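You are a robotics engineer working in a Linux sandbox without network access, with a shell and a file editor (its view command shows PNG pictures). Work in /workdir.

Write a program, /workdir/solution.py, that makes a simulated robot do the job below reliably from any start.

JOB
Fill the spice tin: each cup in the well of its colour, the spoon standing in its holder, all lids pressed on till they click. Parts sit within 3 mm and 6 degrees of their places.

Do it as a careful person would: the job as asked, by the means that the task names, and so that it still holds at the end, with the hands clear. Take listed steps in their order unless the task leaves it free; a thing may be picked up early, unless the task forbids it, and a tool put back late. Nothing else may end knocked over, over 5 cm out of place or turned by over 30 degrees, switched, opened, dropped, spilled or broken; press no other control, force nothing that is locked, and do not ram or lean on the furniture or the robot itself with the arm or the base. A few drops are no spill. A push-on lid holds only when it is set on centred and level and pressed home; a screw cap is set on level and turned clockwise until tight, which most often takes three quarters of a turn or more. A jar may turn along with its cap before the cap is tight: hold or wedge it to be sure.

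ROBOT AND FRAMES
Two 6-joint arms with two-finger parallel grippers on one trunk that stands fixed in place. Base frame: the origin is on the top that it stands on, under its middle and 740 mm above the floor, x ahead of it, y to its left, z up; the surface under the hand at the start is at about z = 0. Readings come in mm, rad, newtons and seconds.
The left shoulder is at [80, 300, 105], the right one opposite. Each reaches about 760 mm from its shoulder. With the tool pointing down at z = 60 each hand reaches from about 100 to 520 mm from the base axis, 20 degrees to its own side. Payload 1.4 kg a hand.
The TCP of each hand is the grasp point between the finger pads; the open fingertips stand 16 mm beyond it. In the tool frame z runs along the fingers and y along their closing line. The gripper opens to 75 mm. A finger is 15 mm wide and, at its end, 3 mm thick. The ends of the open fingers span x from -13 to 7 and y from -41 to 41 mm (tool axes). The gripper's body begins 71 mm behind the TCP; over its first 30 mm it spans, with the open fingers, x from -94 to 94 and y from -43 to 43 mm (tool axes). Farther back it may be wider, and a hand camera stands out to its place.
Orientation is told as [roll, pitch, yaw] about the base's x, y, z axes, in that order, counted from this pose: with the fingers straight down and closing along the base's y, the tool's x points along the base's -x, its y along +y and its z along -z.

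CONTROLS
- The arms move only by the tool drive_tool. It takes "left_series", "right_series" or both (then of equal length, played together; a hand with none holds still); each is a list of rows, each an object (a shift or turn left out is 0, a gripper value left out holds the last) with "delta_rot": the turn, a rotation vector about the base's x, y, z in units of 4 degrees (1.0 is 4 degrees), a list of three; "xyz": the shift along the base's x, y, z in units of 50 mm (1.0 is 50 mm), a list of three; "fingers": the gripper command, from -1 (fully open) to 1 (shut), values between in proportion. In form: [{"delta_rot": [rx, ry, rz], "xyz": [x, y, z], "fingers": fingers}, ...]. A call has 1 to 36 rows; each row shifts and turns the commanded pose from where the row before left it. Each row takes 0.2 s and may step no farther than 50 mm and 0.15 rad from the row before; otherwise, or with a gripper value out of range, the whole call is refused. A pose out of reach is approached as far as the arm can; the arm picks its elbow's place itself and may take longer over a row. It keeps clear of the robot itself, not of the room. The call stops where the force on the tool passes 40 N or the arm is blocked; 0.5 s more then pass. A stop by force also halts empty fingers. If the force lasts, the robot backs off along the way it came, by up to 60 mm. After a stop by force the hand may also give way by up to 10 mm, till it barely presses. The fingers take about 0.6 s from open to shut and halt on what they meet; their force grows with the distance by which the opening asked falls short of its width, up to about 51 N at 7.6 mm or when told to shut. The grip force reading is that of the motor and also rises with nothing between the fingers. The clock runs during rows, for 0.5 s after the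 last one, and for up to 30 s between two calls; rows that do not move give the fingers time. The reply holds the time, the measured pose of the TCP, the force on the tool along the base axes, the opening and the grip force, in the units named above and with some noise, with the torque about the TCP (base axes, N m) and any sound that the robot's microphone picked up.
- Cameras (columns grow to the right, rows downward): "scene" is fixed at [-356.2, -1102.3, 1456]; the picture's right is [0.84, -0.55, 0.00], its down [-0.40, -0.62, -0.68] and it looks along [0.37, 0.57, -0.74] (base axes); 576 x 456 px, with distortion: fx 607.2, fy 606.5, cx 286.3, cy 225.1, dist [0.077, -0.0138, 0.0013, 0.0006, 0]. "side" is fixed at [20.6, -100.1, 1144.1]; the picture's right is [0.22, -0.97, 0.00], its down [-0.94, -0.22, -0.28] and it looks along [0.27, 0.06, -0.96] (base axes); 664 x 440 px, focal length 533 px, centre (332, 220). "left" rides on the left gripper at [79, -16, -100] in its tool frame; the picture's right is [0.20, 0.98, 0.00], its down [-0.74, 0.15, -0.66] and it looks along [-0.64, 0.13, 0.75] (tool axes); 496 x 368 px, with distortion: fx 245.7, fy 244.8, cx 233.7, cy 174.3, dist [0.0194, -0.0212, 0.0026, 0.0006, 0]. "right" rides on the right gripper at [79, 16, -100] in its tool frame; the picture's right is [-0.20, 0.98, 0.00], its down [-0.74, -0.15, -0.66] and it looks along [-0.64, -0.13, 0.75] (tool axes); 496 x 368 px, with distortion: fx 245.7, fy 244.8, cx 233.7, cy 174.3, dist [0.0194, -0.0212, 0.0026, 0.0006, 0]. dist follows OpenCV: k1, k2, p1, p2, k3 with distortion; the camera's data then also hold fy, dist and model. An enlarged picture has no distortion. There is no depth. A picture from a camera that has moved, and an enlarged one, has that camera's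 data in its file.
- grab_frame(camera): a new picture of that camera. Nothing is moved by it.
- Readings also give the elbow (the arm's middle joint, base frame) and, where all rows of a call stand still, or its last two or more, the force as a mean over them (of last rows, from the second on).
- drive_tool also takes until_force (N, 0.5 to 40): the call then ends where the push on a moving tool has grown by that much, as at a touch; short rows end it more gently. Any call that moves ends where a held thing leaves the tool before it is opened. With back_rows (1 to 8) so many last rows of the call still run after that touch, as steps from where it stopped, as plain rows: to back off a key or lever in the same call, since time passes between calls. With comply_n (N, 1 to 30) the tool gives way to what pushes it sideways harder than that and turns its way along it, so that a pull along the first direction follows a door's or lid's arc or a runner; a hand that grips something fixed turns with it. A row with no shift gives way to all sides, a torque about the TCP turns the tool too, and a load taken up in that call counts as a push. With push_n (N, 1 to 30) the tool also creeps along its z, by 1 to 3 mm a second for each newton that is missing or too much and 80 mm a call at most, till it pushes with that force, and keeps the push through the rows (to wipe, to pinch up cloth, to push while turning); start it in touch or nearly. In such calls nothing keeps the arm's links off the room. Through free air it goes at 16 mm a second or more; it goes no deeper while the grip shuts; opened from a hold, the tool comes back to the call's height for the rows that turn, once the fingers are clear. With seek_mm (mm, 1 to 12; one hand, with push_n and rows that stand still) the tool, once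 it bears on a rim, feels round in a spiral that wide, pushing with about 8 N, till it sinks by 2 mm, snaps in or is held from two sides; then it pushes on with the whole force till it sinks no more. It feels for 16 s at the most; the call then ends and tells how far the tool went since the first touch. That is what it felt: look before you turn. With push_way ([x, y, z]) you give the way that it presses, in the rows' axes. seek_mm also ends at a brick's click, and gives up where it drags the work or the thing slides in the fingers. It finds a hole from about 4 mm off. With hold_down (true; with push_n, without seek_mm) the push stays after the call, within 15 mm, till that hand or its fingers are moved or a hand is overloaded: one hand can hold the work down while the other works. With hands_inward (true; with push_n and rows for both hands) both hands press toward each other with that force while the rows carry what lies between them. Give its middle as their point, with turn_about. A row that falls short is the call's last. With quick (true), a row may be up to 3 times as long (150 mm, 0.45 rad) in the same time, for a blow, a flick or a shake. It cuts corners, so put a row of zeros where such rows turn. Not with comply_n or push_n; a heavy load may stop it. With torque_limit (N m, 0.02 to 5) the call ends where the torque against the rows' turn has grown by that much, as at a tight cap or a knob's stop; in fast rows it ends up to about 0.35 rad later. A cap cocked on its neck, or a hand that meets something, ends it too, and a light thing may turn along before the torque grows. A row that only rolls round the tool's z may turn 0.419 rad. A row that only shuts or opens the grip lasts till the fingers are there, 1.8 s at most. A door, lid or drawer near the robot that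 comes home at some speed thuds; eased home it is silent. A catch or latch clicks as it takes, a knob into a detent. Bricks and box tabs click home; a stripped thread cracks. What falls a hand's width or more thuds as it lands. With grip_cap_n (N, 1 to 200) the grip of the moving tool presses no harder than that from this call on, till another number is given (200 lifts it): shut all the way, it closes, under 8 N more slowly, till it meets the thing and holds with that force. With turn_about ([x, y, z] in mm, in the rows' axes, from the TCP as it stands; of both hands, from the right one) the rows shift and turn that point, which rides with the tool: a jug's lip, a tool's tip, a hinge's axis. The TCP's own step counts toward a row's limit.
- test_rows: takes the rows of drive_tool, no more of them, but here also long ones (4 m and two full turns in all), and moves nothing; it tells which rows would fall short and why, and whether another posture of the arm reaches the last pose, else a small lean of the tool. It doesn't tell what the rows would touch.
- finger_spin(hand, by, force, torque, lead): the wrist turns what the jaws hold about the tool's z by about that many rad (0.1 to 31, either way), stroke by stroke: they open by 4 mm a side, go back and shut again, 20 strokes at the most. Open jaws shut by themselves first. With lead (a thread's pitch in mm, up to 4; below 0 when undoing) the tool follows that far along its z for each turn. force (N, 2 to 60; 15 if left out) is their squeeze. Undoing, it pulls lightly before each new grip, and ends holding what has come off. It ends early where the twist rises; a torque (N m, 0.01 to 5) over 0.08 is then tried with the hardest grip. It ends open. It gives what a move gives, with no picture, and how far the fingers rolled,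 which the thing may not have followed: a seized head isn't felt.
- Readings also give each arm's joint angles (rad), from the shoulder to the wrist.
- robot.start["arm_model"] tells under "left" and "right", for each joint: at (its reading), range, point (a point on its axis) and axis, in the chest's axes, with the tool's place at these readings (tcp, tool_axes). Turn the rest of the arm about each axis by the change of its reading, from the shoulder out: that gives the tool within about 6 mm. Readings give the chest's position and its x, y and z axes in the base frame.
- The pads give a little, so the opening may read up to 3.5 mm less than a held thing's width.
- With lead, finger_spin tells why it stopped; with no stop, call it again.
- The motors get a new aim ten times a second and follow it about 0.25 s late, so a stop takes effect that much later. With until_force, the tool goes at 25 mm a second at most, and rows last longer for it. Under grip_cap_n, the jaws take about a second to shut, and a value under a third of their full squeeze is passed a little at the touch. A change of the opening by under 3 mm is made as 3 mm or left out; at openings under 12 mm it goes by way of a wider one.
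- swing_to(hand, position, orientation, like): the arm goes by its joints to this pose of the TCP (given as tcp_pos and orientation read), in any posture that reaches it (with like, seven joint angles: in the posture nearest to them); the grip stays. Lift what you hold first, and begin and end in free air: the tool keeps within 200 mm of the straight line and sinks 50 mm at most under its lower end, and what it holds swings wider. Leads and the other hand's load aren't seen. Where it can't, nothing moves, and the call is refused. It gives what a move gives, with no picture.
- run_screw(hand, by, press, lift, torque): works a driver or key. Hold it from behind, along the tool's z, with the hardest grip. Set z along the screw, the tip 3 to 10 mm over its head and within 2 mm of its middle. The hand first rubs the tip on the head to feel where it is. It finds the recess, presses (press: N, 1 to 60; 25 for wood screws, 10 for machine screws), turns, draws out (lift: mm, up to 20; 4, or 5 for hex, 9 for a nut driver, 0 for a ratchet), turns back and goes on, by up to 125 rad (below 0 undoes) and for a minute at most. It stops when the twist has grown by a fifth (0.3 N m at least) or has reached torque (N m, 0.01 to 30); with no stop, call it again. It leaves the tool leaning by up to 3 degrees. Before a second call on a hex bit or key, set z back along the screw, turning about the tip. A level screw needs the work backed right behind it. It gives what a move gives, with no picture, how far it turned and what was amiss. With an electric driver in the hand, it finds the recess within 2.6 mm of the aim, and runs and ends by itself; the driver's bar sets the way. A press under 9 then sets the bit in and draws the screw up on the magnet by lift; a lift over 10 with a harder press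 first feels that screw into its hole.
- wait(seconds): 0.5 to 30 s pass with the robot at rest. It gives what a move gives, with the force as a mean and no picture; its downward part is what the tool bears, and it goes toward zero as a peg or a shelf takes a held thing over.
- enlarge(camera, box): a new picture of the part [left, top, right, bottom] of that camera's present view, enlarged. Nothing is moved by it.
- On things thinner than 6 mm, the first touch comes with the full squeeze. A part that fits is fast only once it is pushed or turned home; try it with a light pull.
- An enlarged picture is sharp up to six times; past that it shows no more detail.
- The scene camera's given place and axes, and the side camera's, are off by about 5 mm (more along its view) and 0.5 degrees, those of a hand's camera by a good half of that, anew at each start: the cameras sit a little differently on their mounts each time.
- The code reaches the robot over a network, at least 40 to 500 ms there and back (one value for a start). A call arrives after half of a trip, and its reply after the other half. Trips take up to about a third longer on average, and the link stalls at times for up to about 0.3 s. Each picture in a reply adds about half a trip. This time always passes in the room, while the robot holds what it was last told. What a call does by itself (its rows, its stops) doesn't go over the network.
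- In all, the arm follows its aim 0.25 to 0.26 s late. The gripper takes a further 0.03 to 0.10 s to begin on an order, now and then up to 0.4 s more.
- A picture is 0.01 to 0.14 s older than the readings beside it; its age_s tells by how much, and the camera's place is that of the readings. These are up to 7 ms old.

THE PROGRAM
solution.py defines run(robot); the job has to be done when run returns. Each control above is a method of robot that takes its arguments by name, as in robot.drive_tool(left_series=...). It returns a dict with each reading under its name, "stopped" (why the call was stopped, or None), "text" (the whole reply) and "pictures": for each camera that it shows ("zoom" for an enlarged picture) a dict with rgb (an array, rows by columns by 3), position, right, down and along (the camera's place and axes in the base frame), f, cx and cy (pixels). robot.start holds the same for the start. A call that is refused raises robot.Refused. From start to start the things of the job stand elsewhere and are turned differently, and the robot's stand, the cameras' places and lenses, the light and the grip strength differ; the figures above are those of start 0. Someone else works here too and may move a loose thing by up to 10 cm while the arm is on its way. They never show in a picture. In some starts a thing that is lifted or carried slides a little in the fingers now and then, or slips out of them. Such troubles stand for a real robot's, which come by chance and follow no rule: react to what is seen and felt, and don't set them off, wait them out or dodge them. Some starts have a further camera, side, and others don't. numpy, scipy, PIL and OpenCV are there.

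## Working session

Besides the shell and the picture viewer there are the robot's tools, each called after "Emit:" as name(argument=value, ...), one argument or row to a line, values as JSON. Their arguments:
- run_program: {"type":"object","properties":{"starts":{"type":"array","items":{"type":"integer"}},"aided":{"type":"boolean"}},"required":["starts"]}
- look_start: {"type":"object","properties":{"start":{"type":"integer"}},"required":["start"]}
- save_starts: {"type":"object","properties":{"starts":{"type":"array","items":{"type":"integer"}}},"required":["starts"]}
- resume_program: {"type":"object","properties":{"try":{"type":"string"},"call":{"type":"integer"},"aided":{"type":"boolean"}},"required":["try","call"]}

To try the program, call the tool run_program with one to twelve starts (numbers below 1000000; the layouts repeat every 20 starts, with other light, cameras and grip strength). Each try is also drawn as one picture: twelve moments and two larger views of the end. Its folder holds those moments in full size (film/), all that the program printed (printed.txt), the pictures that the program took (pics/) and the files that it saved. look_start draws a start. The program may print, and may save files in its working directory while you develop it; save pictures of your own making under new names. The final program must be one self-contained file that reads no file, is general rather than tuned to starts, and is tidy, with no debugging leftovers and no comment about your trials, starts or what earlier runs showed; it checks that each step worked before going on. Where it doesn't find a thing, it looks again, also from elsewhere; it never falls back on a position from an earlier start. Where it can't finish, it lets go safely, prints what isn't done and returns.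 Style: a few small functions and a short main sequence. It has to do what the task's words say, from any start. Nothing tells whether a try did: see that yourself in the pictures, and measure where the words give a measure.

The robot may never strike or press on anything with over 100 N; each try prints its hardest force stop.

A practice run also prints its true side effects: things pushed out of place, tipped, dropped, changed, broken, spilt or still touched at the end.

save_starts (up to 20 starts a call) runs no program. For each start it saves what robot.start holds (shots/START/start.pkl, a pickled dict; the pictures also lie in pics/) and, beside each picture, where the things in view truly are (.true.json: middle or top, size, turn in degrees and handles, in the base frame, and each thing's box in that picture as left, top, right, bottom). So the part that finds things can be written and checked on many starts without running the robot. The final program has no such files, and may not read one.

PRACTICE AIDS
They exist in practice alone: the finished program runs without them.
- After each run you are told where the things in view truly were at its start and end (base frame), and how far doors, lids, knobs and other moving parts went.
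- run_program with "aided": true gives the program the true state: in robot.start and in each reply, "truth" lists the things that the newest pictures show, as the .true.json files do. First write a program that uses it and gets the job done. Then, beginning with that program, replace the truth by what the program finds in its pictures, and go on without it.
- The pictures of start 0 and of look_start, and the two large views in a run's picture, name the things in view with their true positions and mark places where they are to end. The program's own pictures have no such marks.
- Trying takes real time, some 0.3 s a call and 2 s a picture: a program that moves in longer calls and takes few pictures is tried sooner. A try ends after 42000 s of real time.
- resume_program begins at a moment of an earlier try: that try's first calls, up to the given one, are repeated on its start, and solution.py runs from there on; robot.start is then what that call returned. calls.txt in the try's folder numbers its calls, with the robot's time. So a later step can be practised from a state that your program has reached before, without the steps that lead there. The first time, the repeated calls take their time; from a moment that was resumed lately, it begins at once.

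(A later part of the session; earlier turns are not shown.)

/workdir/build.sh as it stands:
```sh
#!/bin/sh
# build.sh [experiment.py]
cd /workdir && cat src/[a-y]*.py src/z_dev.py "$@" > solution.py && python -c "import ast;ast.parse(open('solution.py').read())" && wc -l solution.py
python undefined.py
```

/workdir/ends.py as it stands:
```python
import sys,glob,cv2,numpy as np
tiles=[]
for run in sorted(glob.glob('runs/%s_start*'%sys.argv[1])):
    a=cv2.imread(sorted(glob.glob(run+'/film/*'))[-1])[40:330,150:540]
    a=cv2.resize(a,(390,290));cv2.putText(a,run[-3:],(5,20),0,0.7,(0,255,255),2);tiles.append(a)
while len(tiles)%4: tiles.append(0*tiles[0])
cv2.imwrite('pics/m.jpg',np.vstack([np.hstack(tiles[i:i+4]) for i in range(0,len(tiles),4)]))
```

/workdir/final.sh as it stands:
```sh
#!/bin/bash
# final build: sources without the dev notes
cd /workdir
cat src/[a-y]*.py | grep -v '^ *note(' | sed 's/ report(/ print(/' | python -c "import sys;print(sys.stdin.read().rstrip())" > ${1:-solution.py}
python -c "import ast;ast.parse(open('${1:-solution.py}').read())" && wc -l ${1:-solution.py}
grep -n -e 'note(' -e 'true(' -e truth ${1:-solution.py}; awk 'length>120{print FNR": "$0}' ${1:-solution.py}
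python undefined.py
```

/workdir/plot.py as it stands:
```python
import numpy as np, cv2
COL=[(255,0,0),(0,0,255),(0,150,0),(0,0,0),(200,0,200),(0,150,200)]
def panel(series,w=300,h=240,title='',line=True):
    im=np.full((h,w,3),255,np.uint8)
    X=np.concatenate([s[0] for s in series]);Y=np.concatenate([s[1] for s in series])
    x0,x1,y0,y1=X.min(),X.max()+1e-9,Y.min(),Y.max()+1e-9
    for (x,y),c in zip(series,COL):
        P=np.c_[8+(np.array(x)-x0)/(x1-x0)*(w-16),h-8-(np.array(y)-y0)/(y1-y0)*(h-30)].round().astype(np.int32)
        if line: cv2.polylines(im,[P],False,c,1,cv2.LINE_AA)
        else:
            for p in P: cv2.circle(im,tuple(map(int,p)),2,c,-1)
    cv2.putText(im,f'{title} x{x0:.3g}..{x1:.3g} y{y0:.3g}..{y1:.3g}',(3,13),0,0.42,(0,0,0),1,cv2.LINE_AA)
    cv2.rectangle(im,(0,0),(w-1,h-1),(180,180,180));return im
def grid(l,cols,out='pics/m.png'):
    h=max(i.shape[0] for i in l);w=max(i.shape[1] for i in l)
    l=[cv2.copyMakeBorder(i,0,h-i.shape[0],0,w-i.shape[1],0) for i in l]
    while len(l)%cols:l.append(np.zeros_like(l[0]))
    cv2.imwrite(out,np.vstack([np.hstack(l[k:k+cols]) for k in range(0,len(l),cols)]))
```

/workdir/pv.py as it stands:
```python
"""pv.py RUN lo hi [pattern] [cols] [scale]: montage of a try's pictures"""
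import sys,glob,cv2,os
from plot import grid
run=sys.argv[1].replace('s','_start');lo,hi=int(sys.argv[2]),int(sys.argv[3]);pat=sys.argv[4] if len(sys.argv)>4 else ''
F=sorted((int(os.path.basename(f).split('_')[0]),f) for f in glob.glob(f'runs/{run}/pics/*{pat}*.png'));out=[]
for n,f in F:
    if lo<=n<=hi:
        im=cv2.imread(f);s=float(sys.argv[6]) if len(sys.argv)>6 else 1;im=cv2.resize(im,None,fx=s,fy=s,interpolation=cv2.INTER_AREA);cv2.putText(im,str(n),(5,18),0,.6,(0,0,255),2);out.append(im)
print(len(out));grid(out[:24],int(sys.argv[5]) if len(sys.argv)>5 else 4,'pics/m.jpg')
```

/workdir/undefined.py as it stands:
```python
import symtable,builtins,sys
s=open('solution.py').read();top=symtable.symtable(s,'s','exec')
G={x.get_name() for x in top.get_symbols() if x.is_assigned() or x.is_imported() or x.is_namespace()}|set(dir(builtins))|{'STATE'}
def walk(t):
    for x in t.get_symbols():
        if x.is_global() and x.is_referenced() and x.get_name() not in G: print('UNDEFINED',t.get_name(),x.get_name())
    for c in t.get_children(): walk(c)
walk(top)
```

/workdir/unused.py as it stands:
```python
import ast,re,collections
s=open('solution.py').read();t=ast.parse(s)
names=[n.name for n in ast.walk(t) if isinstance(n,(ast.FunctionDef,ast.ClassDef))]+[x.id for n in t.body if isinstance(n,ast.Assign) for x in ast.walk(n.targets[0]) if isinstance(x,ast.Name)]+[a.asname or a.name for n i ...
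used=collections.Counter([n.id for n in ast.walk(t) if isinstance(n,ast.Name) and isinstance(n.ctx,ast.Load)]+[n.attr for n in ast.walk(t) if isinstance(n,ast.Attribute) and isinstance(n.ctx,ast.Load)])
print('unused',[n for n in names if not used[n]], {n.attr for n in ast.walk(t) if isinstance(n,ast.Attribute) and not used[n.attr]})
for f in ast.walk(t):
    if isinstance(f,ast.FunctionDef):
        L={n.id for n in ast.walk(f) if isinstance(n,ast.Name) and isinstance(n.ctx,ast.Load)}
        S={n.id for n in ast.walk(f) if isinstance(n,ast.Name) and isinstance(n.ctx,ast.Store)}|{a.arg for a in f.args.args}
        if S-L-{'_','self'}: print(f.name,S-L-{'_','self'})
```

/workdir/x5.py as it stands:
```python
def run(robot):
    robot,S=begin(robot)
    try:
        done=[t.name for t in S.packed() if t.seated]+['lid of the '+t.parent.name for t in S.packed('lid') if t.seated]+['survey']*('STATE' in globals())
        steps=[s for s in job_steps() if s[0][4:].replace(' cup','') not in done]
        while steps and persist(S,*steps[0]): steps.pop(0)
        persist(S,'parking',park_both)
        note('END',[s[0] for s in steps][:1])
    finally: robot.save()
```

```bash
cd /workdir && ./final.sh && python unused.py && cp solution.py final_v4.py
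```

```text
1482 solution.py
unused ['run'] set()
edges {'eye'}
```

Emit:
run_program(
  starts=[210,211,212,213,214,215,216,217,218,219],
)

```text
start 210: the program ran to its end; ended at 1001 s after 629 calls; force stops 0; side effects: none; picture: runs/045_start210/film.png
truly, at the start (base frame, mm): round spice tin middle [312.0, -303.0, 25.0], turned -87.0 degrees; little brass spoon middle [418.0, 153.0, 30.0], turned -90.0 degrees; mustard cup middle [210.0, -123.0, 25.0], turned -90.0 degrees; masoor cup middle [210.0, -31.0, 25.0], turned -90.0 degrees; turmeric cup middle [210.0, 61.0, 25.0], turned -90.0 degrees; fennel cup middle [210.0, 153.0, 25.0], turned -90.0 degrees; cumin cup middle [314.0, -123.0, 25.0], turned -90.0 degrees; chilli cup middle [314.0, -31.0, 25.0], turned -90.0 degrees; urad cup middle [314.0, 61.0, 25.0], turned -90.0 degrees; clear cup lid middle [314.0, 153.0, 16.0], turned -90.0 degrees; clear cup lid middle [418.0, -123.0, 16.0], turned -90.0 degrees; clear cup lid middle [418.0, -31.0, 16.0], turned -90.0 degrees; clear cup lid middle [418.0, 61.0, 16.0], turned -90.0 degrees; clear cup lid middle [210.0, -475.0, 16.0], turned -90.0 degrees; clear cup lid middle [314.0, -475.0, 16.0], turned -90.0 degrees; clear cup lid middle [418.0, -475.0, 16.0], turned -90.0 degrees
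truly, at the end (base frame, mm): round spice tin middle [315.0, -303.0, 25.0], turned -87.0 degrees; little brass spoon middle [396.0, -299.0, 38.0], turned 174.0 degrees; mustard cup middle [365.0, -270.0, 25.0], turned -91.0 degrees; masoor cup middle [260.0, -276.0, 25.0], turned 179.0 degrees; turmeric cup middle [314.0, -303.0, 25.0], turned -164.0 degrees; fennel cup middle [313.0, -242.0, 25.0], turned 119.0 degrees; cumin cup middle [264.0, -336.0, 25.0], turned -109.0 degrees; chilli cup middle [317.0, -364.0, 25.0], turned 123.0 degrees; urad cup middle [369.0, -332.0, 25.0], turned 171.0 degrees; clear cup lid middle [260.0, -276.0, 53.0], turned 157.0 degrees; clear cup lid middle [369.0, -332.0, 53.0], turned -122.0 degrees; clear cup lid middle [317.0, -364.0, 53.0], turned -144.0 degrees; clear cup lid middle [264.0, -336.0, 53.0], turned -171.0 degrees; clear cup lid middle [313.0, -242.0, 53.0], turned -26.0 degrees; clear cup lid middle [314.0, -303.0, 53.0], turned -52.0 degrees; clear cup lid middle [365.0, -270.0, 53.0], turned -58.0 degrees
The tin is filled and closed.

start 211: the program ran to its end; ended at 1541 s after 873 calls; force stops 0; side effects: none; picture: runs/045_start211/film.png
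truly, at the start (base frame, mm): round spice tin middle [400.0, -115.0, 25.0], turned -98.0 degrees; little brass spoon middle [451.0, 371.0, 30.0], turned -88.0 degrees; mustard cup middle [252.0, 89.0, 25.0], turned -88.0 degrees; masoor cup middle [249.0, 181.0, 25.0], turned -88.0 degrees; turmeric cup middle [246.0, 273.0, 25.0], turned -88.0 degrees; fennel cup middle [243.0, 365.0, 25.0], turned -88.0 degrees; cumin cup middle [355.0, 92.0, 25.0], turned -88.0 degrees; chilli cup middle [353.0, 184.0, 25.0], turned -88.0 degrees; urad cup middle [350.0, 276.0, 25.0], turned -88.0 degrees; clear cup lid middle [347.0, 368.0, 16.0], turned -88.0 degrees; clear cup lid middle [459.0, 95.0, 16.0], turned -88.0 degrees; clear cup lid middle [457.0, 187.0, 16.0], turned -88.0 degrees; clear cup lid middle [454.0, 279.0, 16.0], turned -88.0 degrees; clear cup lid middle [239.0, -297.0, 16.0], turned -90.0 degrees; clear cup lid middle [343.0, -297.0, 16.0], turned -90.0 degrees; clear cup lid middle [447.0, -297.0, 16.0], turned -90.0 degrees
truly, at the end (base frame, mm): round spice tin middle [401.0, -115.0, 25.0], turned -98.0 degrees; little brass spoon middle [482.0, -128.0, 38.0], turned -46.0 degrees; mustard cup middle [457.0, -93.0, 25.0], turned -111.0 degrees; masoor cup middle [354.0, -77.0, 25.0], turned 124.0 degrees; turmeric cup middle [401.0, -116.0, 25.0], turned 158.0 degrees; fennel cup middle [410.0, -55.0, 25.0], turned -151.0 degrees; cumin cup middle [343.0, -138.0, 25.0], turned 169.0 degrees; chilli cup middle [391.0, -176.0, 25.0], turned -143.0 degrees; urad cup middle [448.0, -153.0, 25.0], turned 151.0 degrees; clear cup lid middle [410.0, -55.0, 53.0], turned 157.0 degrees; clear cup lid middle [457.0, -93.0, 53.0], turned -172.0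 degrees; clear cup lid middle [391.0, -176.0, 53.0], turned 169.0 degrees; clear cup lid middle [343.0, -138.0, 53.0], turned 167.0 degrees; clear cup lid middle [354.0, -77.0, 53.0], turned -40.0 degrees; clear cup lid middle [401.0, -116.0, 53.0], turned -61.0 degrees; clear cup lid middle [448.0, -153.0, 53.0], turned -69.0 degrees
Trouble with the urad cup: the urad does not sit right
Trouble with the cumin cup: stopped in row 9 (right hand): the held thing left the tool; the commanded pose is now the measured one
The tin is filled and closed.

start 212: the program ran to its end; ended at 1458 s after 899 calls; force stops 0; side effects: none; picture: runs/045_start212/film.png
truly, at the start (base frame, mm): round spice tin middle [375.0, -151.0, 25.0], turned -96.0 degrees; little brass spoon middle [455.0, 309.0, 30.0], turned -95.0 degrees; mustard cup middle [225.0, 51.0, 25.0], turned -95.0 degrees; masoor cup middle [233.0, 142.0, 25.0], turned -95.0 degrees; turmeric cup middle [240.0, 234.0, 25.0], turned -95.0 degrees; fennel cup middle [247.0, 326.0, 25.0], turned -95.0 degrees; cumin cup middle [329.0, 42.0, 25.0], turned -95.0 degrees; chilli cup middle [336.0, 134.0, 25.0], turned -95.0 degrees; urad cup middle [344.0, 226.0, 25.0], turned -95.0 degrees; clear cup lid middle [351.0, 318.0, 16.0], turned -95.0 degrees; clear cup lid middle [433.0, 34.0, 16.0], turned -95.0 degrees; clear cup lid middle [440.0, 126.0, 16.0], turned -95.0 degrees; clear cup lid middle [447.0, 218.0, 16.0], turned -95.0 degrees; clear cup lid middle [249.0, -339.0, 16.0], turned -90.0 degrees; clear cup lid middle [353.0, -338.0, 16.0], turned -90.0 degrees; clear cup lid middle [457.0, -337.0, 16.0], turned -90.0 degrees
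truly, at the end (base frame, mm): round spice tin middle [378.0, -152.0, 25.0], turned -97.0 degrees; little brass spoon middle [460.0, -162.0, 38.0], turned -57.0 degrees; mustard cup middle [434.0, -128.0, 25.0], turned -116.0 degrees; masoor cup middle [329.0, -115.0, 25.0], turned 159.0 degrees; turmeric cup middle [378.0, -153.0, 25.0], turned 171.0 degrees; fennel cup middle [386.0, -92.0, 25.0], turned -143.0 degrees; cumin cup middle [320.0, -176.0, 25.0], turned -138.0 degrees; chilli cup middle [369.0, -213.0, 25.0], turned -141.0 degrees; urad cup middle [426.0, -189.0, 25.0], turned 134.0 degrees; clear cup lid middle [329.0, -115.0, 53.0], turned 164.0 degrees; clear cup lid middle [369.0, -213.0, 53.0], turned -178.0 degrees; clear cup lid middle [320.0, -176.0, 53.0], turned 177.0 degrees; clear cup lid middle [386.0, -92.0, 53.0], turned 172.0 degrees; clear cup lid middle [378.0, -153.0, 53.0], turned -47.0 degrees; clear cup lid middle [426.0, -189.0, 53.0], turned -63.0 degrees; clear cup lid middle [434.0, -128.0, 53.0], turned -52.0 degrees
Trouble with the urad cup: the urad is not to be seen
Trouble with the urad cup: the urad does not sit right
Trouble with the mustard cup: stopped in row 8 (right hand): the held thing left the tool; the commanded pose is now the measured one
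Trouble with the big lid: stopped in row 9 (right hand): the held thing left the tool; the commanded pose is now the measured one
The tin is filled and closed.

start 213: the program ran to its end; ended at 1493 s after 827 calls; force stops 0; side effects: none; picture: runs/045_start213/film.png
truly, at the start (base frame, mm): round spice tin middle [359.0, -201.0, 25.0], turned -79.0 degrees; little brass spoon middle [456.0, 272.0, 30.0], turned -90.0 degrees; mustard cup middle [245.0, -3.0, 25.0], turned -90.0 degrees; masoor cup middle [246.0, 89.0, 25.0], turned -90.0 degrees; turmeric cup middle [247.0, 181.0, 25.0], turned -90.0 degrees; fennel cup middle [248.0, 273.0, 25.0], turned -90.0 degrees; cumin cup middle [349.0, -4.0, 25.0], turned -90.0 degrees; chilli cup middle [350.0, 88.0, 25.0], turned -90.0 degrees; urad cup middle [351.0, 180.0, 25.0], turned -90.0 degrees; clear cup lid middle [352.0, 272.0, 16.0], turned -90.0 degrees; clear cup lid middle [453.0, -4.0, 16.0], turned -90.0 degrees; clear cup lid middle [454.0, 88.0, 16.0], turned -90.0 degrees; clear cup lid middle [455.0, 180.0, 16.0], turned -90.0 degrees; clear cup lid middle [241.0, -400.0, 16.0], turned -87.0 degrees; clear cup lid middle [345.0, -395.0, 16.0], turned -87.0 degrees; clear cup lid middle [449.0, -389.0, 16.0], turned -87.0 degrees
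truly, at the end (base frame, mm): round spice tin middle [361.0, -201.0, 25.0], turned -80.0 degrees; little brass spoon middle [443.0, -186.0, 38.0], turned -42.0 degrees; mustard cup middle [408.0, -161.0, 25.0], turned -90.0 degrees; masoor cup middle [303.0, -181.0, 25.0], turned -177.0 degrees; turmeric cup middle [361.0, -201.0, 25.0], turned -83.0 degrees; fennel cup middle [350.0, -142.0, 25.0], turned -92.0 degrees; cumin cup middle [314.0, -241.0, 25.0], turned -117.0 degrees; chilli cup middle [372.0, -262.0, 25.0], turned -52.0 degrees; urad cup middle [419.0, -222.0, 25.0], turned -154.0 degrees; clear cup lid middle [350.0, -142.0, 53.0], turned -170.0 degrees; clear cup lid middle [408.0, -161.0, 53.0], turned -110.0 degrees; clear cup lid middle [372.0, -262.0, 53.0], turned -174.0 degrees; clear cup lid middle [314.0, -241.0, 53.0], turned -179.0 degrees; clear cup lid middle [303.0, -181.0, 53.0], turned -27.0 degrees; clear cup lid middle [361.0, -201.0, 53.0], turned -51.0 degrees; clear cup lid middle [419.0, -222.0, 53.0], turned -60.0 degrees
Trouble with the urad cup: stopped in row 6 (right hand): the held thing left the tool; the commanded pose is now the measured one
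The tin is filled and closed.

start 214: the program ran to its end; ended at 1801 s after 904 calls; force stops 0; side effects: none; picture: runs/045_start214/film.png
truly, at the start (base frame, mm): round spice tin middle [385.0, -101.0, 25.0], turned -89.0 degrees; little brass spoon middle [456.0, 367.0, 30.0], turned -92.0 degrees; mustard cup middle [240.0, 97.0, 25.0], turned -92.0 degrees; masoor cup middle [242.0, 189.0, 25.0], turned -92.0 degrees; turmeric cup middle [245.0, 281.0, 25.0], turned -92.0 degrees; fennel cup middle [248.0, 373.0, 25.0], turned -92.0 degrees; cumin cup middle [344.0, 94.0, 25.0], turned -92.0 degrees; chilli cup middle [346.0, 186.0, 25.0], turned -92.0 degrees; urad cup middle [349.0, 278.0, 25.0], turned -92.0 degrees; clear cup lid middle [352.0, 370.0, 16.0], turned -92.0 degrees; clear cup lid middle [448.0, 91.0, 16.0], turned -92.0 degrees; clear cup lid middle [450.0, 183.0, 16.0], turned -92.0 degrees; clear cup lid middle [453.0, 275.0, 16.0], turned -92.0 degrees; clear cup lid middle [246.0, -290.0, 16.0], turned -88.0 degrees; clear cup lid middle [350.0, -285.0, 16.0], turned -88.0 degrees; clear cup lid middle [454.0, -281.0, 16.0], turned -88.0 degrees
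truly, at the end (base frame, mm): round spice tin middle [386.0, -101.0, 25.0], turned -89.0 degrees; little brass spoon middle [469.0, -99.0, 38.0], turned -36.0 degrees; mustard cup middle [439.0, -68.0, 25.0], turned -107.0 degrees; masoor cup middle [334.0, -70.0, 25.0], turned 132.0 degrees; turmeric cup middle [386.0, -101.0, 25.0], turned 166.0 degrees; fennel cup middle [385.0, -40.0, 25.0], turned -134.0 degrees; cumin cup middle [334.0, -132.0, 25.0], turned -126.0 degrees; chilli cup middle [387.0, -162.0, 25.0], turned -134.0 degrees; urad cup middle [440.0, -130.0, 25.0], turned 139.0 degrees; clear cup lid middle [385.0, -40.0, 53.0], turned 162.0 degrees; clear cup lid middle [439.0, -68.0, 53.0], turned -169.0 degrees; clear cup lid middle [387.0, -162.0, 53.0], turned 172.0 degrees; clear cup lid middle [334.0, -132.0, 53.0], turned 170.0 degrees; clear cup lid middle [334.0, -70.0, 53.0], turned -40.0 degrees; clear cup lid middle [386.0, -101.0, 53.0], turned -60.0 degrees; clear cup lid middle [440.0, -130.0, 53.0], turned -67.0 degrees
The tin is filled and closed.

start 215: the program ran to its end; ended at 1382 s after 919 calls; force stops 0; side effects: none; picture: runs/045_start215/film.png
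truly, at the start (base frame, mm): round spice tin middle [383.0, -100.0, 25.0], turned -87.0 degrees; little brass spoon middle [442.0, 367.0, 30.0], turned -86.0 degrees; mustard cup middle [253.0, 77.0, 25.0], turned -86.0 degrees; masoor cup middle [247.0, 169.0, 25.0], turned -86.0 degrees; turmeric cup middle [240.0, 260.0, 25.0], turned -86.0 degrees; fennel cup middle [234.0, 352.0, 25.0], turned -86.0 degrees; cumin cup middle [357.0, 84.0, 25.0], turned -86.0 degrees; chilli cup middle [350.0, 176.0, 25.0], turned -86.0 degrees; urad cup middle [344.0, 268.0, 25.0], turned -86.0 degrees; clear cup lid middle [338.0, 359.0, 16.0], turned -86.0 degrees; clear cup lid middle [460.0, 91.0, 16.0], turned -86.0 degrees; clear cup lid middle [454.0, 183.0, 16.0], turned -86.0 degrees; clear cup lid middle [448.0, 275.0, 16.0], turned -86.0 degrees; clear cup lid middle [254.0, -275.0, 16.0], turned -91.0 degrees; clear cup lid middle [358.0, -276.0, 16.0], turned -91.0 degrees; clear cup lid middle [462.0, -278.0, 16.0], turned -91.0 degrees
truly, at the end (base frame, mm): round spice tin middle [385.0, -100.0, 25.0], turned -88.0 degrees; little brass spoon middle [467.0, -98.0, 38.0], turned -35.0 degrees; mustard cup middle [438.0, -67.0, 25.0], turned -95.0 degrees; masoor cup middle [331.0, -71.0, 25.0], turned 148.0 degrees; turmeric cup middle [385.0, -99.0, 25.0], turned 173.0 degrees; fennel cup middle [383.0, -38.0, 25.0], turned -158.0 degrees; cumin cup middle [333.0, -133.0, 25.0], turned -175.0 degrees; chilli cup middle [388.0, -161.0, 25.0], turned -122.0 degrees; urad cup middle [439.0, -129.0, 25.0], turned 145.0 degrees; clear cup lid middle [383.0, -38.0, 53.0], turned 166.0 degrees; clear cup lid middle [438.0, -67.0, 53.0], turned -161.0 degrees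; clear cup lid middle [388.0, -161.0, 53.0], turned 179.0 degrees; clear cup lid middle [333.0, -133.0, 53.0], turned 171.0 degrees; clear cup lid middle [331.0, -71.0, 53.0], turned -54.0 degrees; clear cup lid middle [385.0, -99.0, 53.0], turned -65.0 degrees; clear cup lid middle [439.0, -129.0, 53.0], turned -71.0 degrees
The tin is filled and closed.

start 216: the program ran to its end; ended at 1427 s after 883 calls; force stops 0; side effects: none; picture: runs/045_start216/film.png
truly, at the start (base frame, mm): round spice tin middle [402.0, -98.0, 25.0], turned -90.0 degrees; little brass spoon middle [442.0, 372.0, 30.0], turned -88.0 degrees; mustard cup middle [245.0, 88.0, 25.0], turned -88.0 degrees; masoor cup middle [242.0, 180.0, 25.0], turned -88.0 degrees; turmeric cup middle [238.0, 272.0, 25.0], turned -88.0 degrees; fennel cup middle [234.0, 364.0, 25.0], turned -88.0 degrees; cumin cup middle [349.0, 92.0, 25.0], turned -88.0 degrees; chilli cup middle [346.0, 184.0, 25.0], turned -88.0 degrees; urad cup middle [342.0, 276.0, 25.0], turned -88.0 degrees; clear cup lid middle [338.0, 368.0, 16.0], turned -88.0 degrees; clear cup lid middle [453.0, 96.0, 16.0], turned -88.0 degrees; clear cup lid middle [449.0, 188.0, 16.0], turned -88.0 degrees; clear cup lid middle [446.0, 280.0, 16.0], turned -88.0 degrees; clear cup lid middle [239.0, -269.0, 16.0], turned -91.0 degrees; clear cup lid middle [343.0, -271.0, 16.0], turned -91.0 degrees; clear cup lid middle [447.0, -273.0, 16.0], turned -91.0 degrees
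truly, at the end (base frame, mm): round spice tin middle [404.0, -98.0, 25.0], turned -91.0 degrees; little brass spoon middle [485.0, -99.0, 38.0], turned -35.0 degrees; mustard cup middle [458.0, -68.0, 25.0], turned -96.0 degrees; masoor cup middle [351.0, -68.0, 25.0], turned 135.0 degrees; turmeric cup middle [404.0, -99.0, 25.0], turned 165.0 degrees; fennel cup middle [405.0, -37.0, 25.0], turned -149.0 degrees; cumin cup middle [349.0, -128.0, 25.0], turned -167.0 degrees; chilli cup middle [403.0, -160.0, 25.0], turned -134.0 degrees; urad cup middle [456.0, -131.0, 25.0], turned 135.0 degrees; clear cup lid middle [405.0, -37.0, 53.0], turned 157.0 degrees; clear cup lid middle [458.0, -68.0, 53.0], turned -163.0 degrees; clear cup lid middle [403.0, -160.0, 53.0], turned 172.0 degrees; clear cup lid middle [349.0, -128.0, 53.0], turned 168.0 degrees; clear cup lid middle [351.0, -68.0, 53.0], turned -50.0 degrees; clear cup lid middle [404.0, -99.0, 53.0], turned -67.0 degrees; clear cup lid middle [456.0, -131.0, 53.0], turned -73.0 degrees
The tin is filled and closed.

start 217: the program ran to its end; ended at 1359 s after 835 calls; force stops 0; side effects: none; picture: runs/045_start217/film.png
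truly, at the start (base frame, mm): round spice tin middle [407.0, -197.0, 25.0], turned -90.0 degrees; little brass spoon middle [468.0, 253.0, 30.0], turned -90.0 degrees; mustard cup middle [260.0, -23.0, 25.0], turned -90.0 degrees; masoor cup middle [260.0, 69.0, 25.0], turned -90.0 degrees; turmeric cup middle [260.0, 161.0, 25.0], turned -90.0 degrees; fennel cup middle [260.0, 253.0, 25.0], turned -90.0 degrees; cumin cup middle [364.0, -23.0, 25.0], turned -90.0 degrees; chilli cup middle [364.0, 69.0, 25.0], turned -90.0 degrees; urad cup middle [364.0, 161.0, 25.0], turned -90.0 degrees; clear cup lid middle [364.0, 253.0, 16.0], turned -90.0 degrees; clear cup lid middle [468.0, -23.0, 16.0], turned -90.0 degrees; clear cup lid middle [468.0, 69.0, 16.0], turned -90.0 degrees; clear cup lid middle [468.0, 161.0, 16.0], turned -90.0 degrees; clear cup lid middle [239.0, -387.0, 16.0], turned -87.0 degrees; clear cup lid middle [343.0, -383.0, 16.0], turned -87.0 degrees; clear cup lid middle [447.0, -378.0, 16.0], turned -87.0 degrees
truly, at the end (base frame, mm): round spice tin middle [409.0, -198.0, 25.0], turned -91.0 degrees; little brass spoon middle [492.0, -199.0, 38.0], turned -10.0 degrees; mustard cup middle [462.0, -169.0, 25.0], turned -97.0 degrees; masoor cup middle [357.0, -167.0, 25.0], turned 179.0 degrees; turmeric cup middle [409.0, -197.0, 25.0], turned -110.0 degrees; fennel cup middle [411.0, -137.0, 25.0], turned -88.0 degrees; cumin cup middle [355.0, -228.0, 25.0], turned -113.0 degrees; chilli cup middle [409.0, -260.0, 25.0], turned -70.0 degrees; urad cup middle [463.0, -229.0, 25.0], turned -172.0 degrees; clear cup lid middle [355.0, -228.0, 53.0], turned -176.0 degrees; clear cup lid middle [463.0, -229.0, 53.0], turned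 -116.0 degrees; clear cup lid middle [462.0, -169.0, 53.0], turned -149.0 degrees; clear cup lid middle [409.0, -260.0, 53.0], turned -173.0 degrees; clear cup lid middle [357.0, -167.0, 53.0], turned -37.0 degrees; clear cup lid middle [411.0, -137.0, 53.0], turned -47.0 degrees; clear cup lid middle [409.0, -197.0, 53.0], turned -60.0 degrees
Trouble with the lid of the masoor cup: the lid is not to be seen
The tin is filled and closed.

start 218: the program ran to its end; ended at 1467 s after 856 calls; force stops 0; side effects: none; picture: runs/045_start218/film.png
truly, at the start (base frame, mm): round spice tin middle [382.0, -113.0, 25.0], turned -92.0 degrees; little brass spoon middle [443.0, 346.0, 30.0], turned -90.0 degrees; mustard cup middle [236.0, 69.0, 25.0], turned -90.0 degrees; masoor cup middle [235.0, 161.0, 25.0], turned -90.0 degrees; turmeric cup middle [235.0, 253.0, 25.0], turned -90.0 degrees; fennel cup middle [235.0, 345.0, 25.0], turned -90.0 degrees; cumin cup middle [340.0, 70.0, 25.0], turned -90.0 degrees; chilli cup middle [339.0, 162.0, 25.0], turned -90.0 degrees; urad cup middle [339.0, 254.0, 25.0], turned -90.0 degrees; clear cup lid middle [339.0, 346.0, 16.0], turned -90.0 degrees; clear cup lid middle [444.0, 70.0, 16.0], turned -90.0 degrees; clear cup lid middle [443.0, 162.0, 16.0], turned -90.0 degrees; clear cup lid middle [443.0, 254.0, 16.0], turned -90.0 degrees; clear cup lid middle [234.0, -294.0, 16.0], turned -89.0 degrees; clear cup lid middle [338.0, -291.0, 16.0], turned -89.0 degrees; clear cup lid middle [442.0, -289.0, 16.0], turned -89.0 degrees
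truly, at the end (base frame, mm): round spice tin middle [385.0, -113.0, 25.0], turned -92.0 degrees; little brass spoon middle [468.0, -115.0, 38.0], turned -35.0 degrees; mustard cup middle [439.0, -84.0, 25.0], turned -105.0 degrees; masoor cup middle [334.0, -81.0, 25.0], turned 175.0 degrees; turmeric cup middle [385.0, -114.0, 25.0], turned 175.0 degrees; fennel cup middle [387.0, -53.0, 25.0], turned -138.0 degrees; cumin cup middle [331.0, -141.0, 25.0], turned -124.0 degrees; chilli cup middle [384.0, -173.0, 25.0], turned -130.0 degrees; urad cup middle [437.0, -146.0, 25.0], turned 136.0 degrees; clear cup lid middle [331.0, -141.0, 53.0], turned 158.0 degrees; clear cup lid middle [439.0, -84.0, 53.0], turned -165.0 degrees; clear cup lid middle [334.0, -81.0, 53.0], turned -158.0 degrees; clear cup lid middle [384.0, -173.0, 53.0], turned 161.0 degrees; clear cup lid middle [387.0, -53.0, 53.0], turned -41.0 degrees; clear cup lid middle [385.0, -114.0, 53.0], turned -62.0 degrees; clear cup lid middle [437.0, -146.0, 53.0], turned -69.0 degrees
Trouble with the lid of the chilli cup: the lid is not to be seen
The tin is filled and closed.

start 219: the program ran to its end; ended at 1512 s after 848 calls; force stops 0; side effects: none; picture: runs/045_start219/film.png
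truly, at the start (base frame, mm): round spice tin middle [310.0, -105.0, 25.0], turned -85.0 degrees; little brass spoon middle [398.0, 365.0, 30.0], turned -91.0 degrees; mustard cup middle [184.0, 94.0, 25.0], turned -91.0 degrees; masoor cup middle [186.0, 186.0, 25.0], turned -91.0 degrees; turmeric cup middle [188.0, 278.0, 25.0], turned -91.0 degrees; fennel cup middle [190.0, 370.0, 25.0], turned -91.0 degrees; cumin cup middle [288.0, 92.0, 25.0], turned -91.0 degrees; chilli cup middle [290.0, 184.0, 25.0], turned -91.0 degrees; urad cup middle [292.0, 275.0, 25.0], turned -91.0 degrees; clear cup lid middle [294.0, 367.0, 16.0], turned -91.0 degrees; clear cup lid middle [392.0, 89.0, 16.0], turned -91.0 degrees; clear cup lid middle [394.0, 181.0, 16.0], turned -91.0 degrees; clear cup lid middle [396.0, 273.0, 16.0], turned -91.0 degrees; clear cup lid middle [198.0, -298.0, 16.0], turned -88.0 degrees; clear cup lid middle [302.0, -294.0, 16.0], turned -88.0 degrees; clear cup lid middle [406.0, -291.0, 16.0], turned -88.0 degrees
truly, at the end (base frame, mm): round spice tin middle [312.0, -105.0, 25.0], turned -85.0 degrees; little brass spoon middle [395.0, -98.0, 38.0], turned -46.0 degrees; mustard cup middle [362.0, -71.0, 25.0], turned -118.0 degrees; masoor cup middle [256.0, -80.0, 25.0], turned 137.0 degrees; turmeric cup middle [312.0, -106.0, 25.0], turned 154.0 degrees; fennel cup middle [307.0, -45.0, 25.0], turned -168.0 degrees; cumin cup middle [262.0, -141.0, 25.0], turned -131.0 degrees; chilli cup middle [318.0, -167.0, 25.0], turned -127.0 degrees; urad cup middle [367.0, -131.0, 25.0], turned 159.0 degrees; clear cup lid middle [256.0, -80.0, 53.0], turned 165.0 degrees; clear cup lid middle [318.0, -167.0, 53.0], turned -166.0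 degrees; clear cup lid middle [262.0, -141.0, 53.0], turned -173.0 degrees; clear cup lid middle [307.0, -45.0, 53.0], turned -178.0 degrees; clear cup lid middle [312.0, -106.0, 53.0], turned -20.0 degrees; clear cup lid middle [367.0, -131.0, 53.0], turned -62.0 degrees; clear cup lid middle [362.0, -71.0, 53.0], turned -51.0 degrees
Trouble with the mustard cup: stopped in row 9 (right hand): the held thing left the tool; the commanded pose is now the measured one
The tin is filled and closed.
```

```bash
cd /workdir; python ends.py 045; cp pics/m.jpg pics/m1.jpg; python pv.py 045s211 205 290 right 6 0.5; cp pics/m.jpg pics/m2.jpg
```

```text
23
```

View /workdir/pics/m1.jpg

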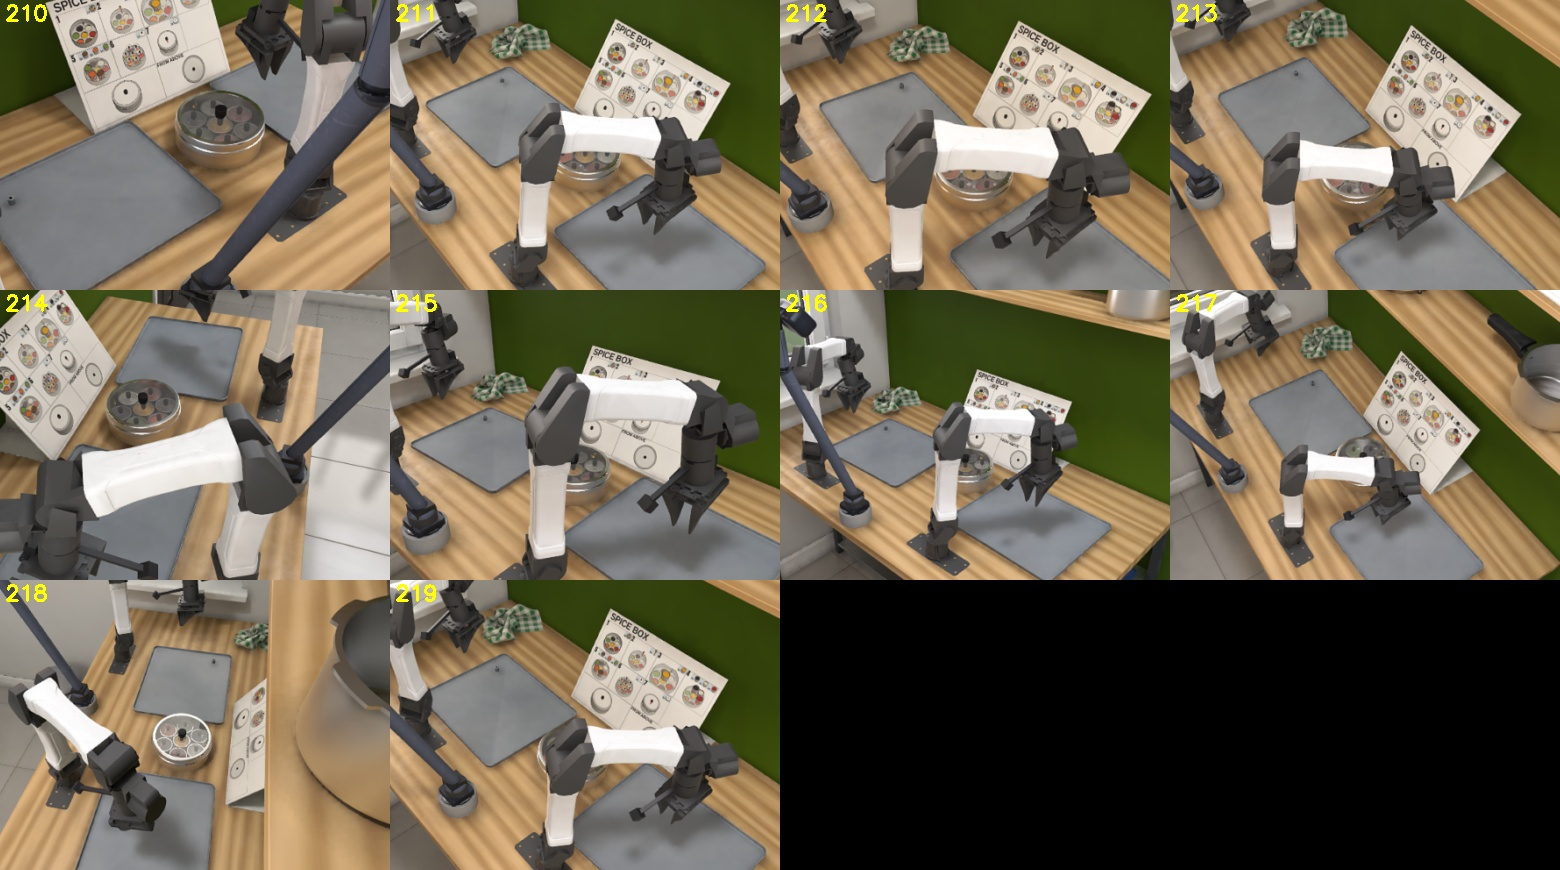

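View /workdir/pics/m2.jpg

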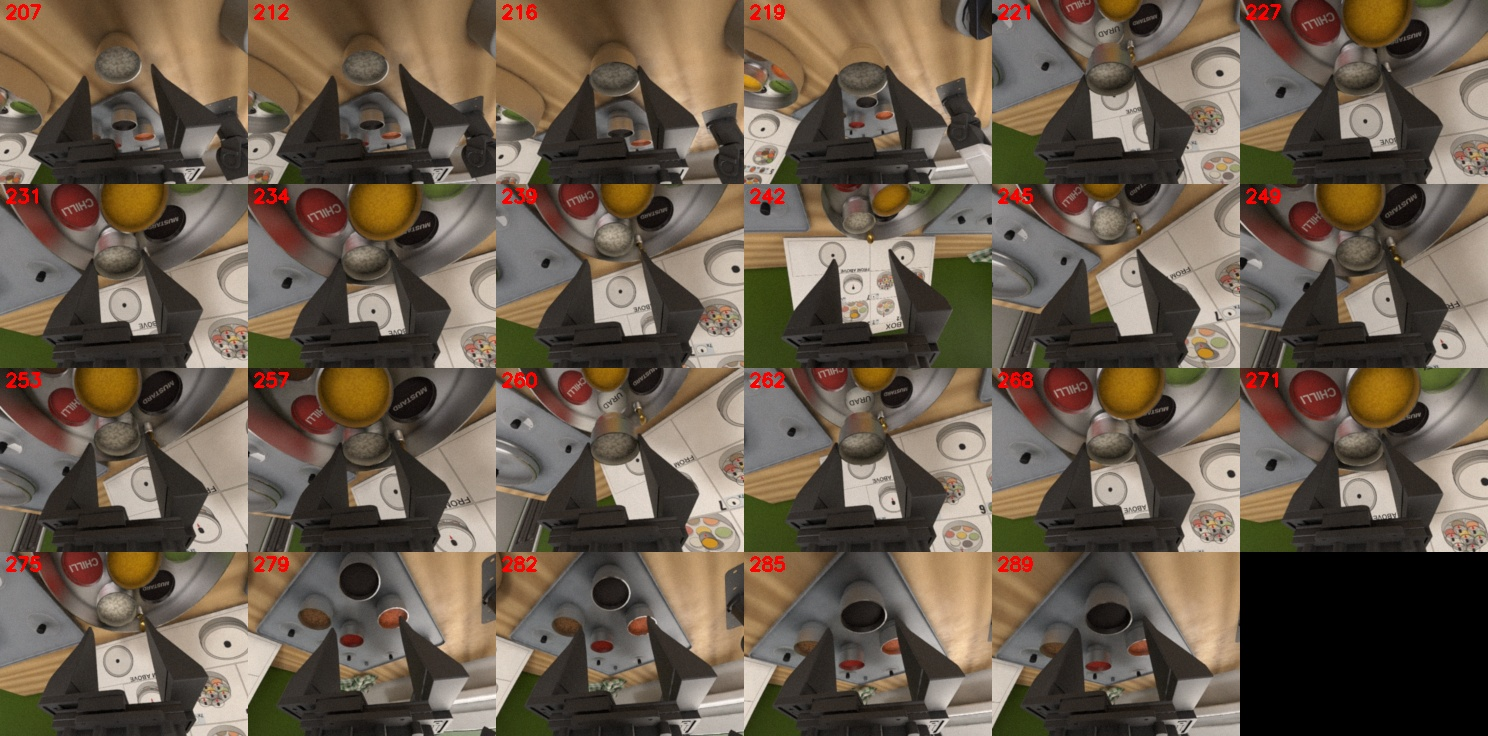

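```bash
cd /workdir && cat > t42.py <<'E'
import glob,re,json,numpy as np,collections,sys
np.set_printoptions(precision=1,suppress=True)
D=collections.defaultdict(list)
for f in sorted(sum((glob.glob('runs/%s_start*/notes.txt'%r) for r in sys.argv[1:]),[])):
    for l in open(f):
        m=re.match(r'\[(\d+)\] seated (\w+) (\[.*?\]) ([\d.]+) (.*)',l)
        if m: o=json.loads(m[3]);D[m[2]].append((np.hypot(*o[:2]),o[2],float(m[4]),f[5:17],l.strip()))
for k,v in D.items():
    a=np.array([x[:3] for x in v]);print(k,len(v),'lat',np.percentile(a[:,0],[50,90,100]),'z',np.percentile(a[:,1],[0,50,90,100]),'tilt',np.percentile(a[:,2],[50,90,100]))
for k,v in D.items():
    for x in v:
        if x[0]>3 or x[1]>2.8 or x[2]>4.5: print(x[3],x[4])
E
python t42.py 035 039 040 041 043 044
```

```text
spoon 46 lat [0.7 1.5 3. ] z [-0.9  0.1  1.1  3. ] tilt [1.4 2.2 5.3]
turmeric 46 lat [0.6 1.1 1.4] z [-0.9 -0.2  0.2  0.3] tilt [0.6 1.  1.2]
urad 47 lat [1.  1.8 4.4] z [-3.8  0.4  0.9  1.1] tilt [0.8 1.3 4. ]
mustard 46 lat [1.2 1.9 2.5] z [-1.4 -0.5  0.1  0.3] tilt [0.5 0.8 1.3]
chilli 46 lat [0.8 1.5 1.8] z [-0.7  0.3  0.6  1. ] tilt [0.3 0.7 1.5]
cumin 47 lat [0.7 1.4 3.2] z [-11.   -0.3   0.2   0.5] tilt [0.6 0.8 6.3]
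fennel 46 lat [1.  1.5 1.9] z [-0.6  0.1  0.4  0.5] tilt [0.4 0.8 1.1]
masoor 46 lat [0.9 1.4 1.7] z [0.1 0.6 0.9 1.3] tilt [0.2 0.3 0.4]
040_start125 [153] seated spoon [-2.9, -0.8, 3.0] 4.2 TRUE [83.0, 0.9] z12 t5
041_start137 [116] seated spoon [0.3, -0.4, 0.1] 5.3 TRUE [80.0, 1.0] z11 t5
035_start57/ [222] seated urad [-4.1, 1.7, -1.7] 4.0 TRUE [52.0, -30.0] z4 t0
039_start26/ [329] seated cumin [-3.2, 0.2, -9.1] 6.3 TRUE [-53.9, -30.4] z4 t0
041_start139 [374] seated cumin [-1.4, -0.3, -11.0] 5.2 TRUE [-53.9, -30.4] z4 t0
```

```bash
cd /workdir && cat x5.py && sed 's/job_steps()/job_steps()[:4]/' x5.py > x11.py && ./build.sh x11.py; cat src/d_sight.py
```

```text
def run(robot):
    robot,S=begin(robot)
    try:
        done=[t.name for t in S.packed() if t.seated]+['lid of the '+t.parent.name for t in S.packed('lid') if t.seated]+['survey']*('STATE' in globals())
        steps=[s for s in job_steps() if s[0][4:].replace(' cup','') not in done]
        while steps and persist(S,*steps[0]): steps.pop(0)
        persist(S,'parking',park_both)
        note('END',[s[0] for s in steps][:1])
    finally: robot.save()
1573 solution.py
# ---------------------------------------------------------------- pictures

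class View(Body):
    """A picture from a hand's camera. It is good for as long as that hand stands still."""

    def __init__(self, arm, picture):
        axes = Rotation.from_matrix(np.array([picture[key] for key in ("right", "down", "along")]).T).as_matrix()
        super().__init__((picture["position"] - arm.read_tcp) @ arm.read_axes + arm.mount,
                         arm.read_axes.T @ axes, arm)
        self.focal = np.array([picture["f"], picture.get("fy", picture["f"])])
        self.centre = np.array([picture["cx"], picture["cy"]]) - 0.5
        self.rgb = np.minimum(picture["rgb"] * arm.gain / 255, 1)
        self.size = self.rgb.shape[1::-1]
        if "dist" in picture:
            lens = np.vstack([np.c_[np.diag(self.focal), self.centre], UP])
            maps = cv2.initUndistortRectifyMap(lens, np.array(picture["dist"]), None, lens, self.size, cv2.CV_32F)
            self.rgb = np.clip(cv2.remap(self.rgb, *maps, cv2.INTER_CUBIC, borderMode=cv2.BORDER_REPLICATE), 0, 1)
        self.lab = cv2.cvtColor(self.rgb, cv2.COLOR_RGB2Lab)
        self.free = self.past_hand()

    def past_hand(self):
        """Mask of the pixels that the camera's own gripper does not cover."""
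        free = np.ones(self.size[::-1], np.uint8)
        finger = np.vstack([FINGER, [[7, 0, -62], [7, 30, -62], [-60, 0, -50]]])
        palm = np.array([[-60, -150, -38], [-60, 150, -38], [0, 150, -90], [0, -150, -90]])
        for part in both_fingers(finger, self.parent.width) + [palm]:
            cv2.fillConvexPoly(free, cv2.convexHull(self.pixels(self.parent.world(part)).astype(np.int32)), 0)
        rim = 2 * int(self.focal[0] / 130) + 3
        return cv2.erode(free, np.ones((rim, rim)), borderValue=0).astype(np.float32)

    def pixels(self, points):
        local = self.local(points)
        return local[..., :2] / np.maximum(local[..., 2:], 1) * self.focal + self.centre

    def shows(self, points):
        return sample(self.free, self.pixels(points)[None])[0] > 0.9


def sample(image, pixels):
    return cv2.remap(image, pixels.astype(np.float32), None, cv2.INTER_LINEAR)


def open_edges(view, thing, things):
    """The thing's edges that nothing hides in the view."""
    eye, axes = view.pose()[0], thing.pose()[1]
    points, ways = thing.edges(thing.local(eye))
    points = thing.world(points)
    seen = view.shows(points)
    for other in things:
        seen &= ~other.hides(points, eye, -0.4 if other is thing else 0.8)
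    return points[seen], ways[seen] @ axes.T


def edge_errors(view, points, ways, blur):
    """How far the picture's edges lie beside these, how sure that is, and which way that is measured."""
    across = unit(np.cross(ways, points - view.pose()[0]))
    spots = view.pixels(points)
    along = unit(view.pixels(points + 0.1 * ways) - spots)
    normal = along[:, ::-1] * [1, -1]
    scale = ((view.pixels(points + 0.1 * across) - spots) * normal).sum(1) / 0.1      # pixels to a mm
    spread = np.maximum(blur * np.abs(scale), 0.6)[:, None]
    steps = np.arange(-(3 * spread.max() + 2).round(), 3 * spread.max() + 2, 0.5)
    lines = spots[:, None] + steps[:, None] * normal[:, None]
    colours = sum(sample(view.lab, lines + k * along[:, None]) for k in (-1, 0, 1)) / 3
    slope = 2 * np.linalg.norm(gaussian_filter1d(colours, 1.2, axis=1, order=1), axis=2)
    left, middle, right = slope[:, :-2], slope[:, 1:-1], slope[:, 2:]
    peak = (middle > left) & (middle >= right) & (sample(view.free, lines[:, 1:-1]) > 0.9)
    where = steps[1:-1] + 0.25 * np.clip((left - right) / np.minimum(left + right - 2 * middle, -1e-6), -1, 1)
    weight = peak * middle ** 2 / (middle ** 2 + 9) * np.exp(-0.5 * (where / spread) ** 2)
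    total = weight.sum(1)
    return (weight * where).sum(1) / (total + 1e-9) / scale, total / (total + 0.15), across


def fit(views, things, freedom, screens=(), blurs=(3, 2.2, 1.6, 1.2, 0.9, 0.7, 0.5, 0.4, 0.4)):
    """Move bodies till the things' edges match the views; tell for each thing how much of it and its load matches.

    `freedom` gives, for each body that may move, how unsure its turn and its place are."""
    sure = np.concatenate([1 / (np.r_[np.radians(turn), shift] + 1e-5) ** 2 for turn, shift in freedom.values()])
    moved, support = np.zeros(len(sure)), {}
    for blur in blurs:
        normal, pull = np.diag(sure), -sure * moved
        support = {thing: np.zeros(2) for thing in things}
        for view, thing in itertools.product(views, things):
            points, ways = open_edges(view, thing, screens)
            if len(points) < 3:
                continue
            errors, weights, across = edge_errors(view, points, ways, blur)
            for carrier in filter(thing.rides_on, things):
                support[carrier] += weights.sum(), len(points)
            rows = np.hstack([(int(thing.rides_on(body)) - view.rides_on(body)) * leverage(body, points, across)
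                              for body in freedom])
            weights = weights / (0.5 + blur) ** 2
            normal += rows.T @ (weights[:, None] * rows)
            pull += rows.T @ (weights * errors)
        step = np.linalg.solve(normal, pull)
        moved += step
        for body, change in zip(freedom, step.reshape(-1, 6)):
            body.axes, body.place = rot(change[:3]) @ body.axes, body.place + change[3:]
    return {thing: matched / max(count, 25) for thing, (matched, count) in support.items()}


def poses(bodies):
    return {body: (body.place, body.axes) for body in bodies}


def put(saved):
    for body, pose in saved.items():
        body.place, body.axes = pose


def leverage(body, points, across):
    """How a turn and a shift of the body, in its parent's axes, move points along `across`."""
    axes = np.eye(3) if body.parent is None else body.parent.pose()[1]
    return np.hstack([np.cross(points - body.pose()[0], across) @ axes, across @ axes])


def seek(view, points, ways, reach):
    """The shift across the line of sight, up to `reach`, that lays edges best on those of the picture."""
    if len(points) < 10:
        return np.zeros(3)
    sight = unit(points.mean(0) - view.pose()[0])
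    aside, steps = unit(np.cross(sight, UP)), np.linspace(-reach, reach, 81)
    shifts = np.array(list(itertools.product(steps, steps))) @ [aside, np.cross(aside, sight)]
    normal = 1.5 * unit(view.pixels(points + 0.1 * ways) - view.pixels(points))[:, ::-1] * [1, -1]
    spots, smooth = view.pixels(points + shifts[:, None]), cv2.GaussianBlur(view.lab, None, 1)
    strength = ((sample(smooth, spots + normal) - sample(smooth, spots - normal)) ** 2).sum(2)
    match = (strength / (strength + 50) * sample(view.free, spots)).sum(1)
    return shifts[np.argmax(match / (4 * reach + np.linalg.norm(shifts, axis=1)))]


def calibrate(arm, views):
    """Find where the camera truly sits, from the outline of the fingers in pictures of different scenes."""
    view = views[-1]
    view.lab = cv2.cvtColor(np.max([each.rgb for each in views], axis=0), cv2.COLOR_RGB2Lab)
    view.free, before = np.ones_like(view.free), view.place
    fit([view], [Fingers(arm)], {view: ([0, 0, 0], [4, 4, 4])}, blurs=(5, 5, 4, 3, 2, 1.5, 1, 0.7, 0.5))
    arm.mount = arm.mount + view.place - before
```

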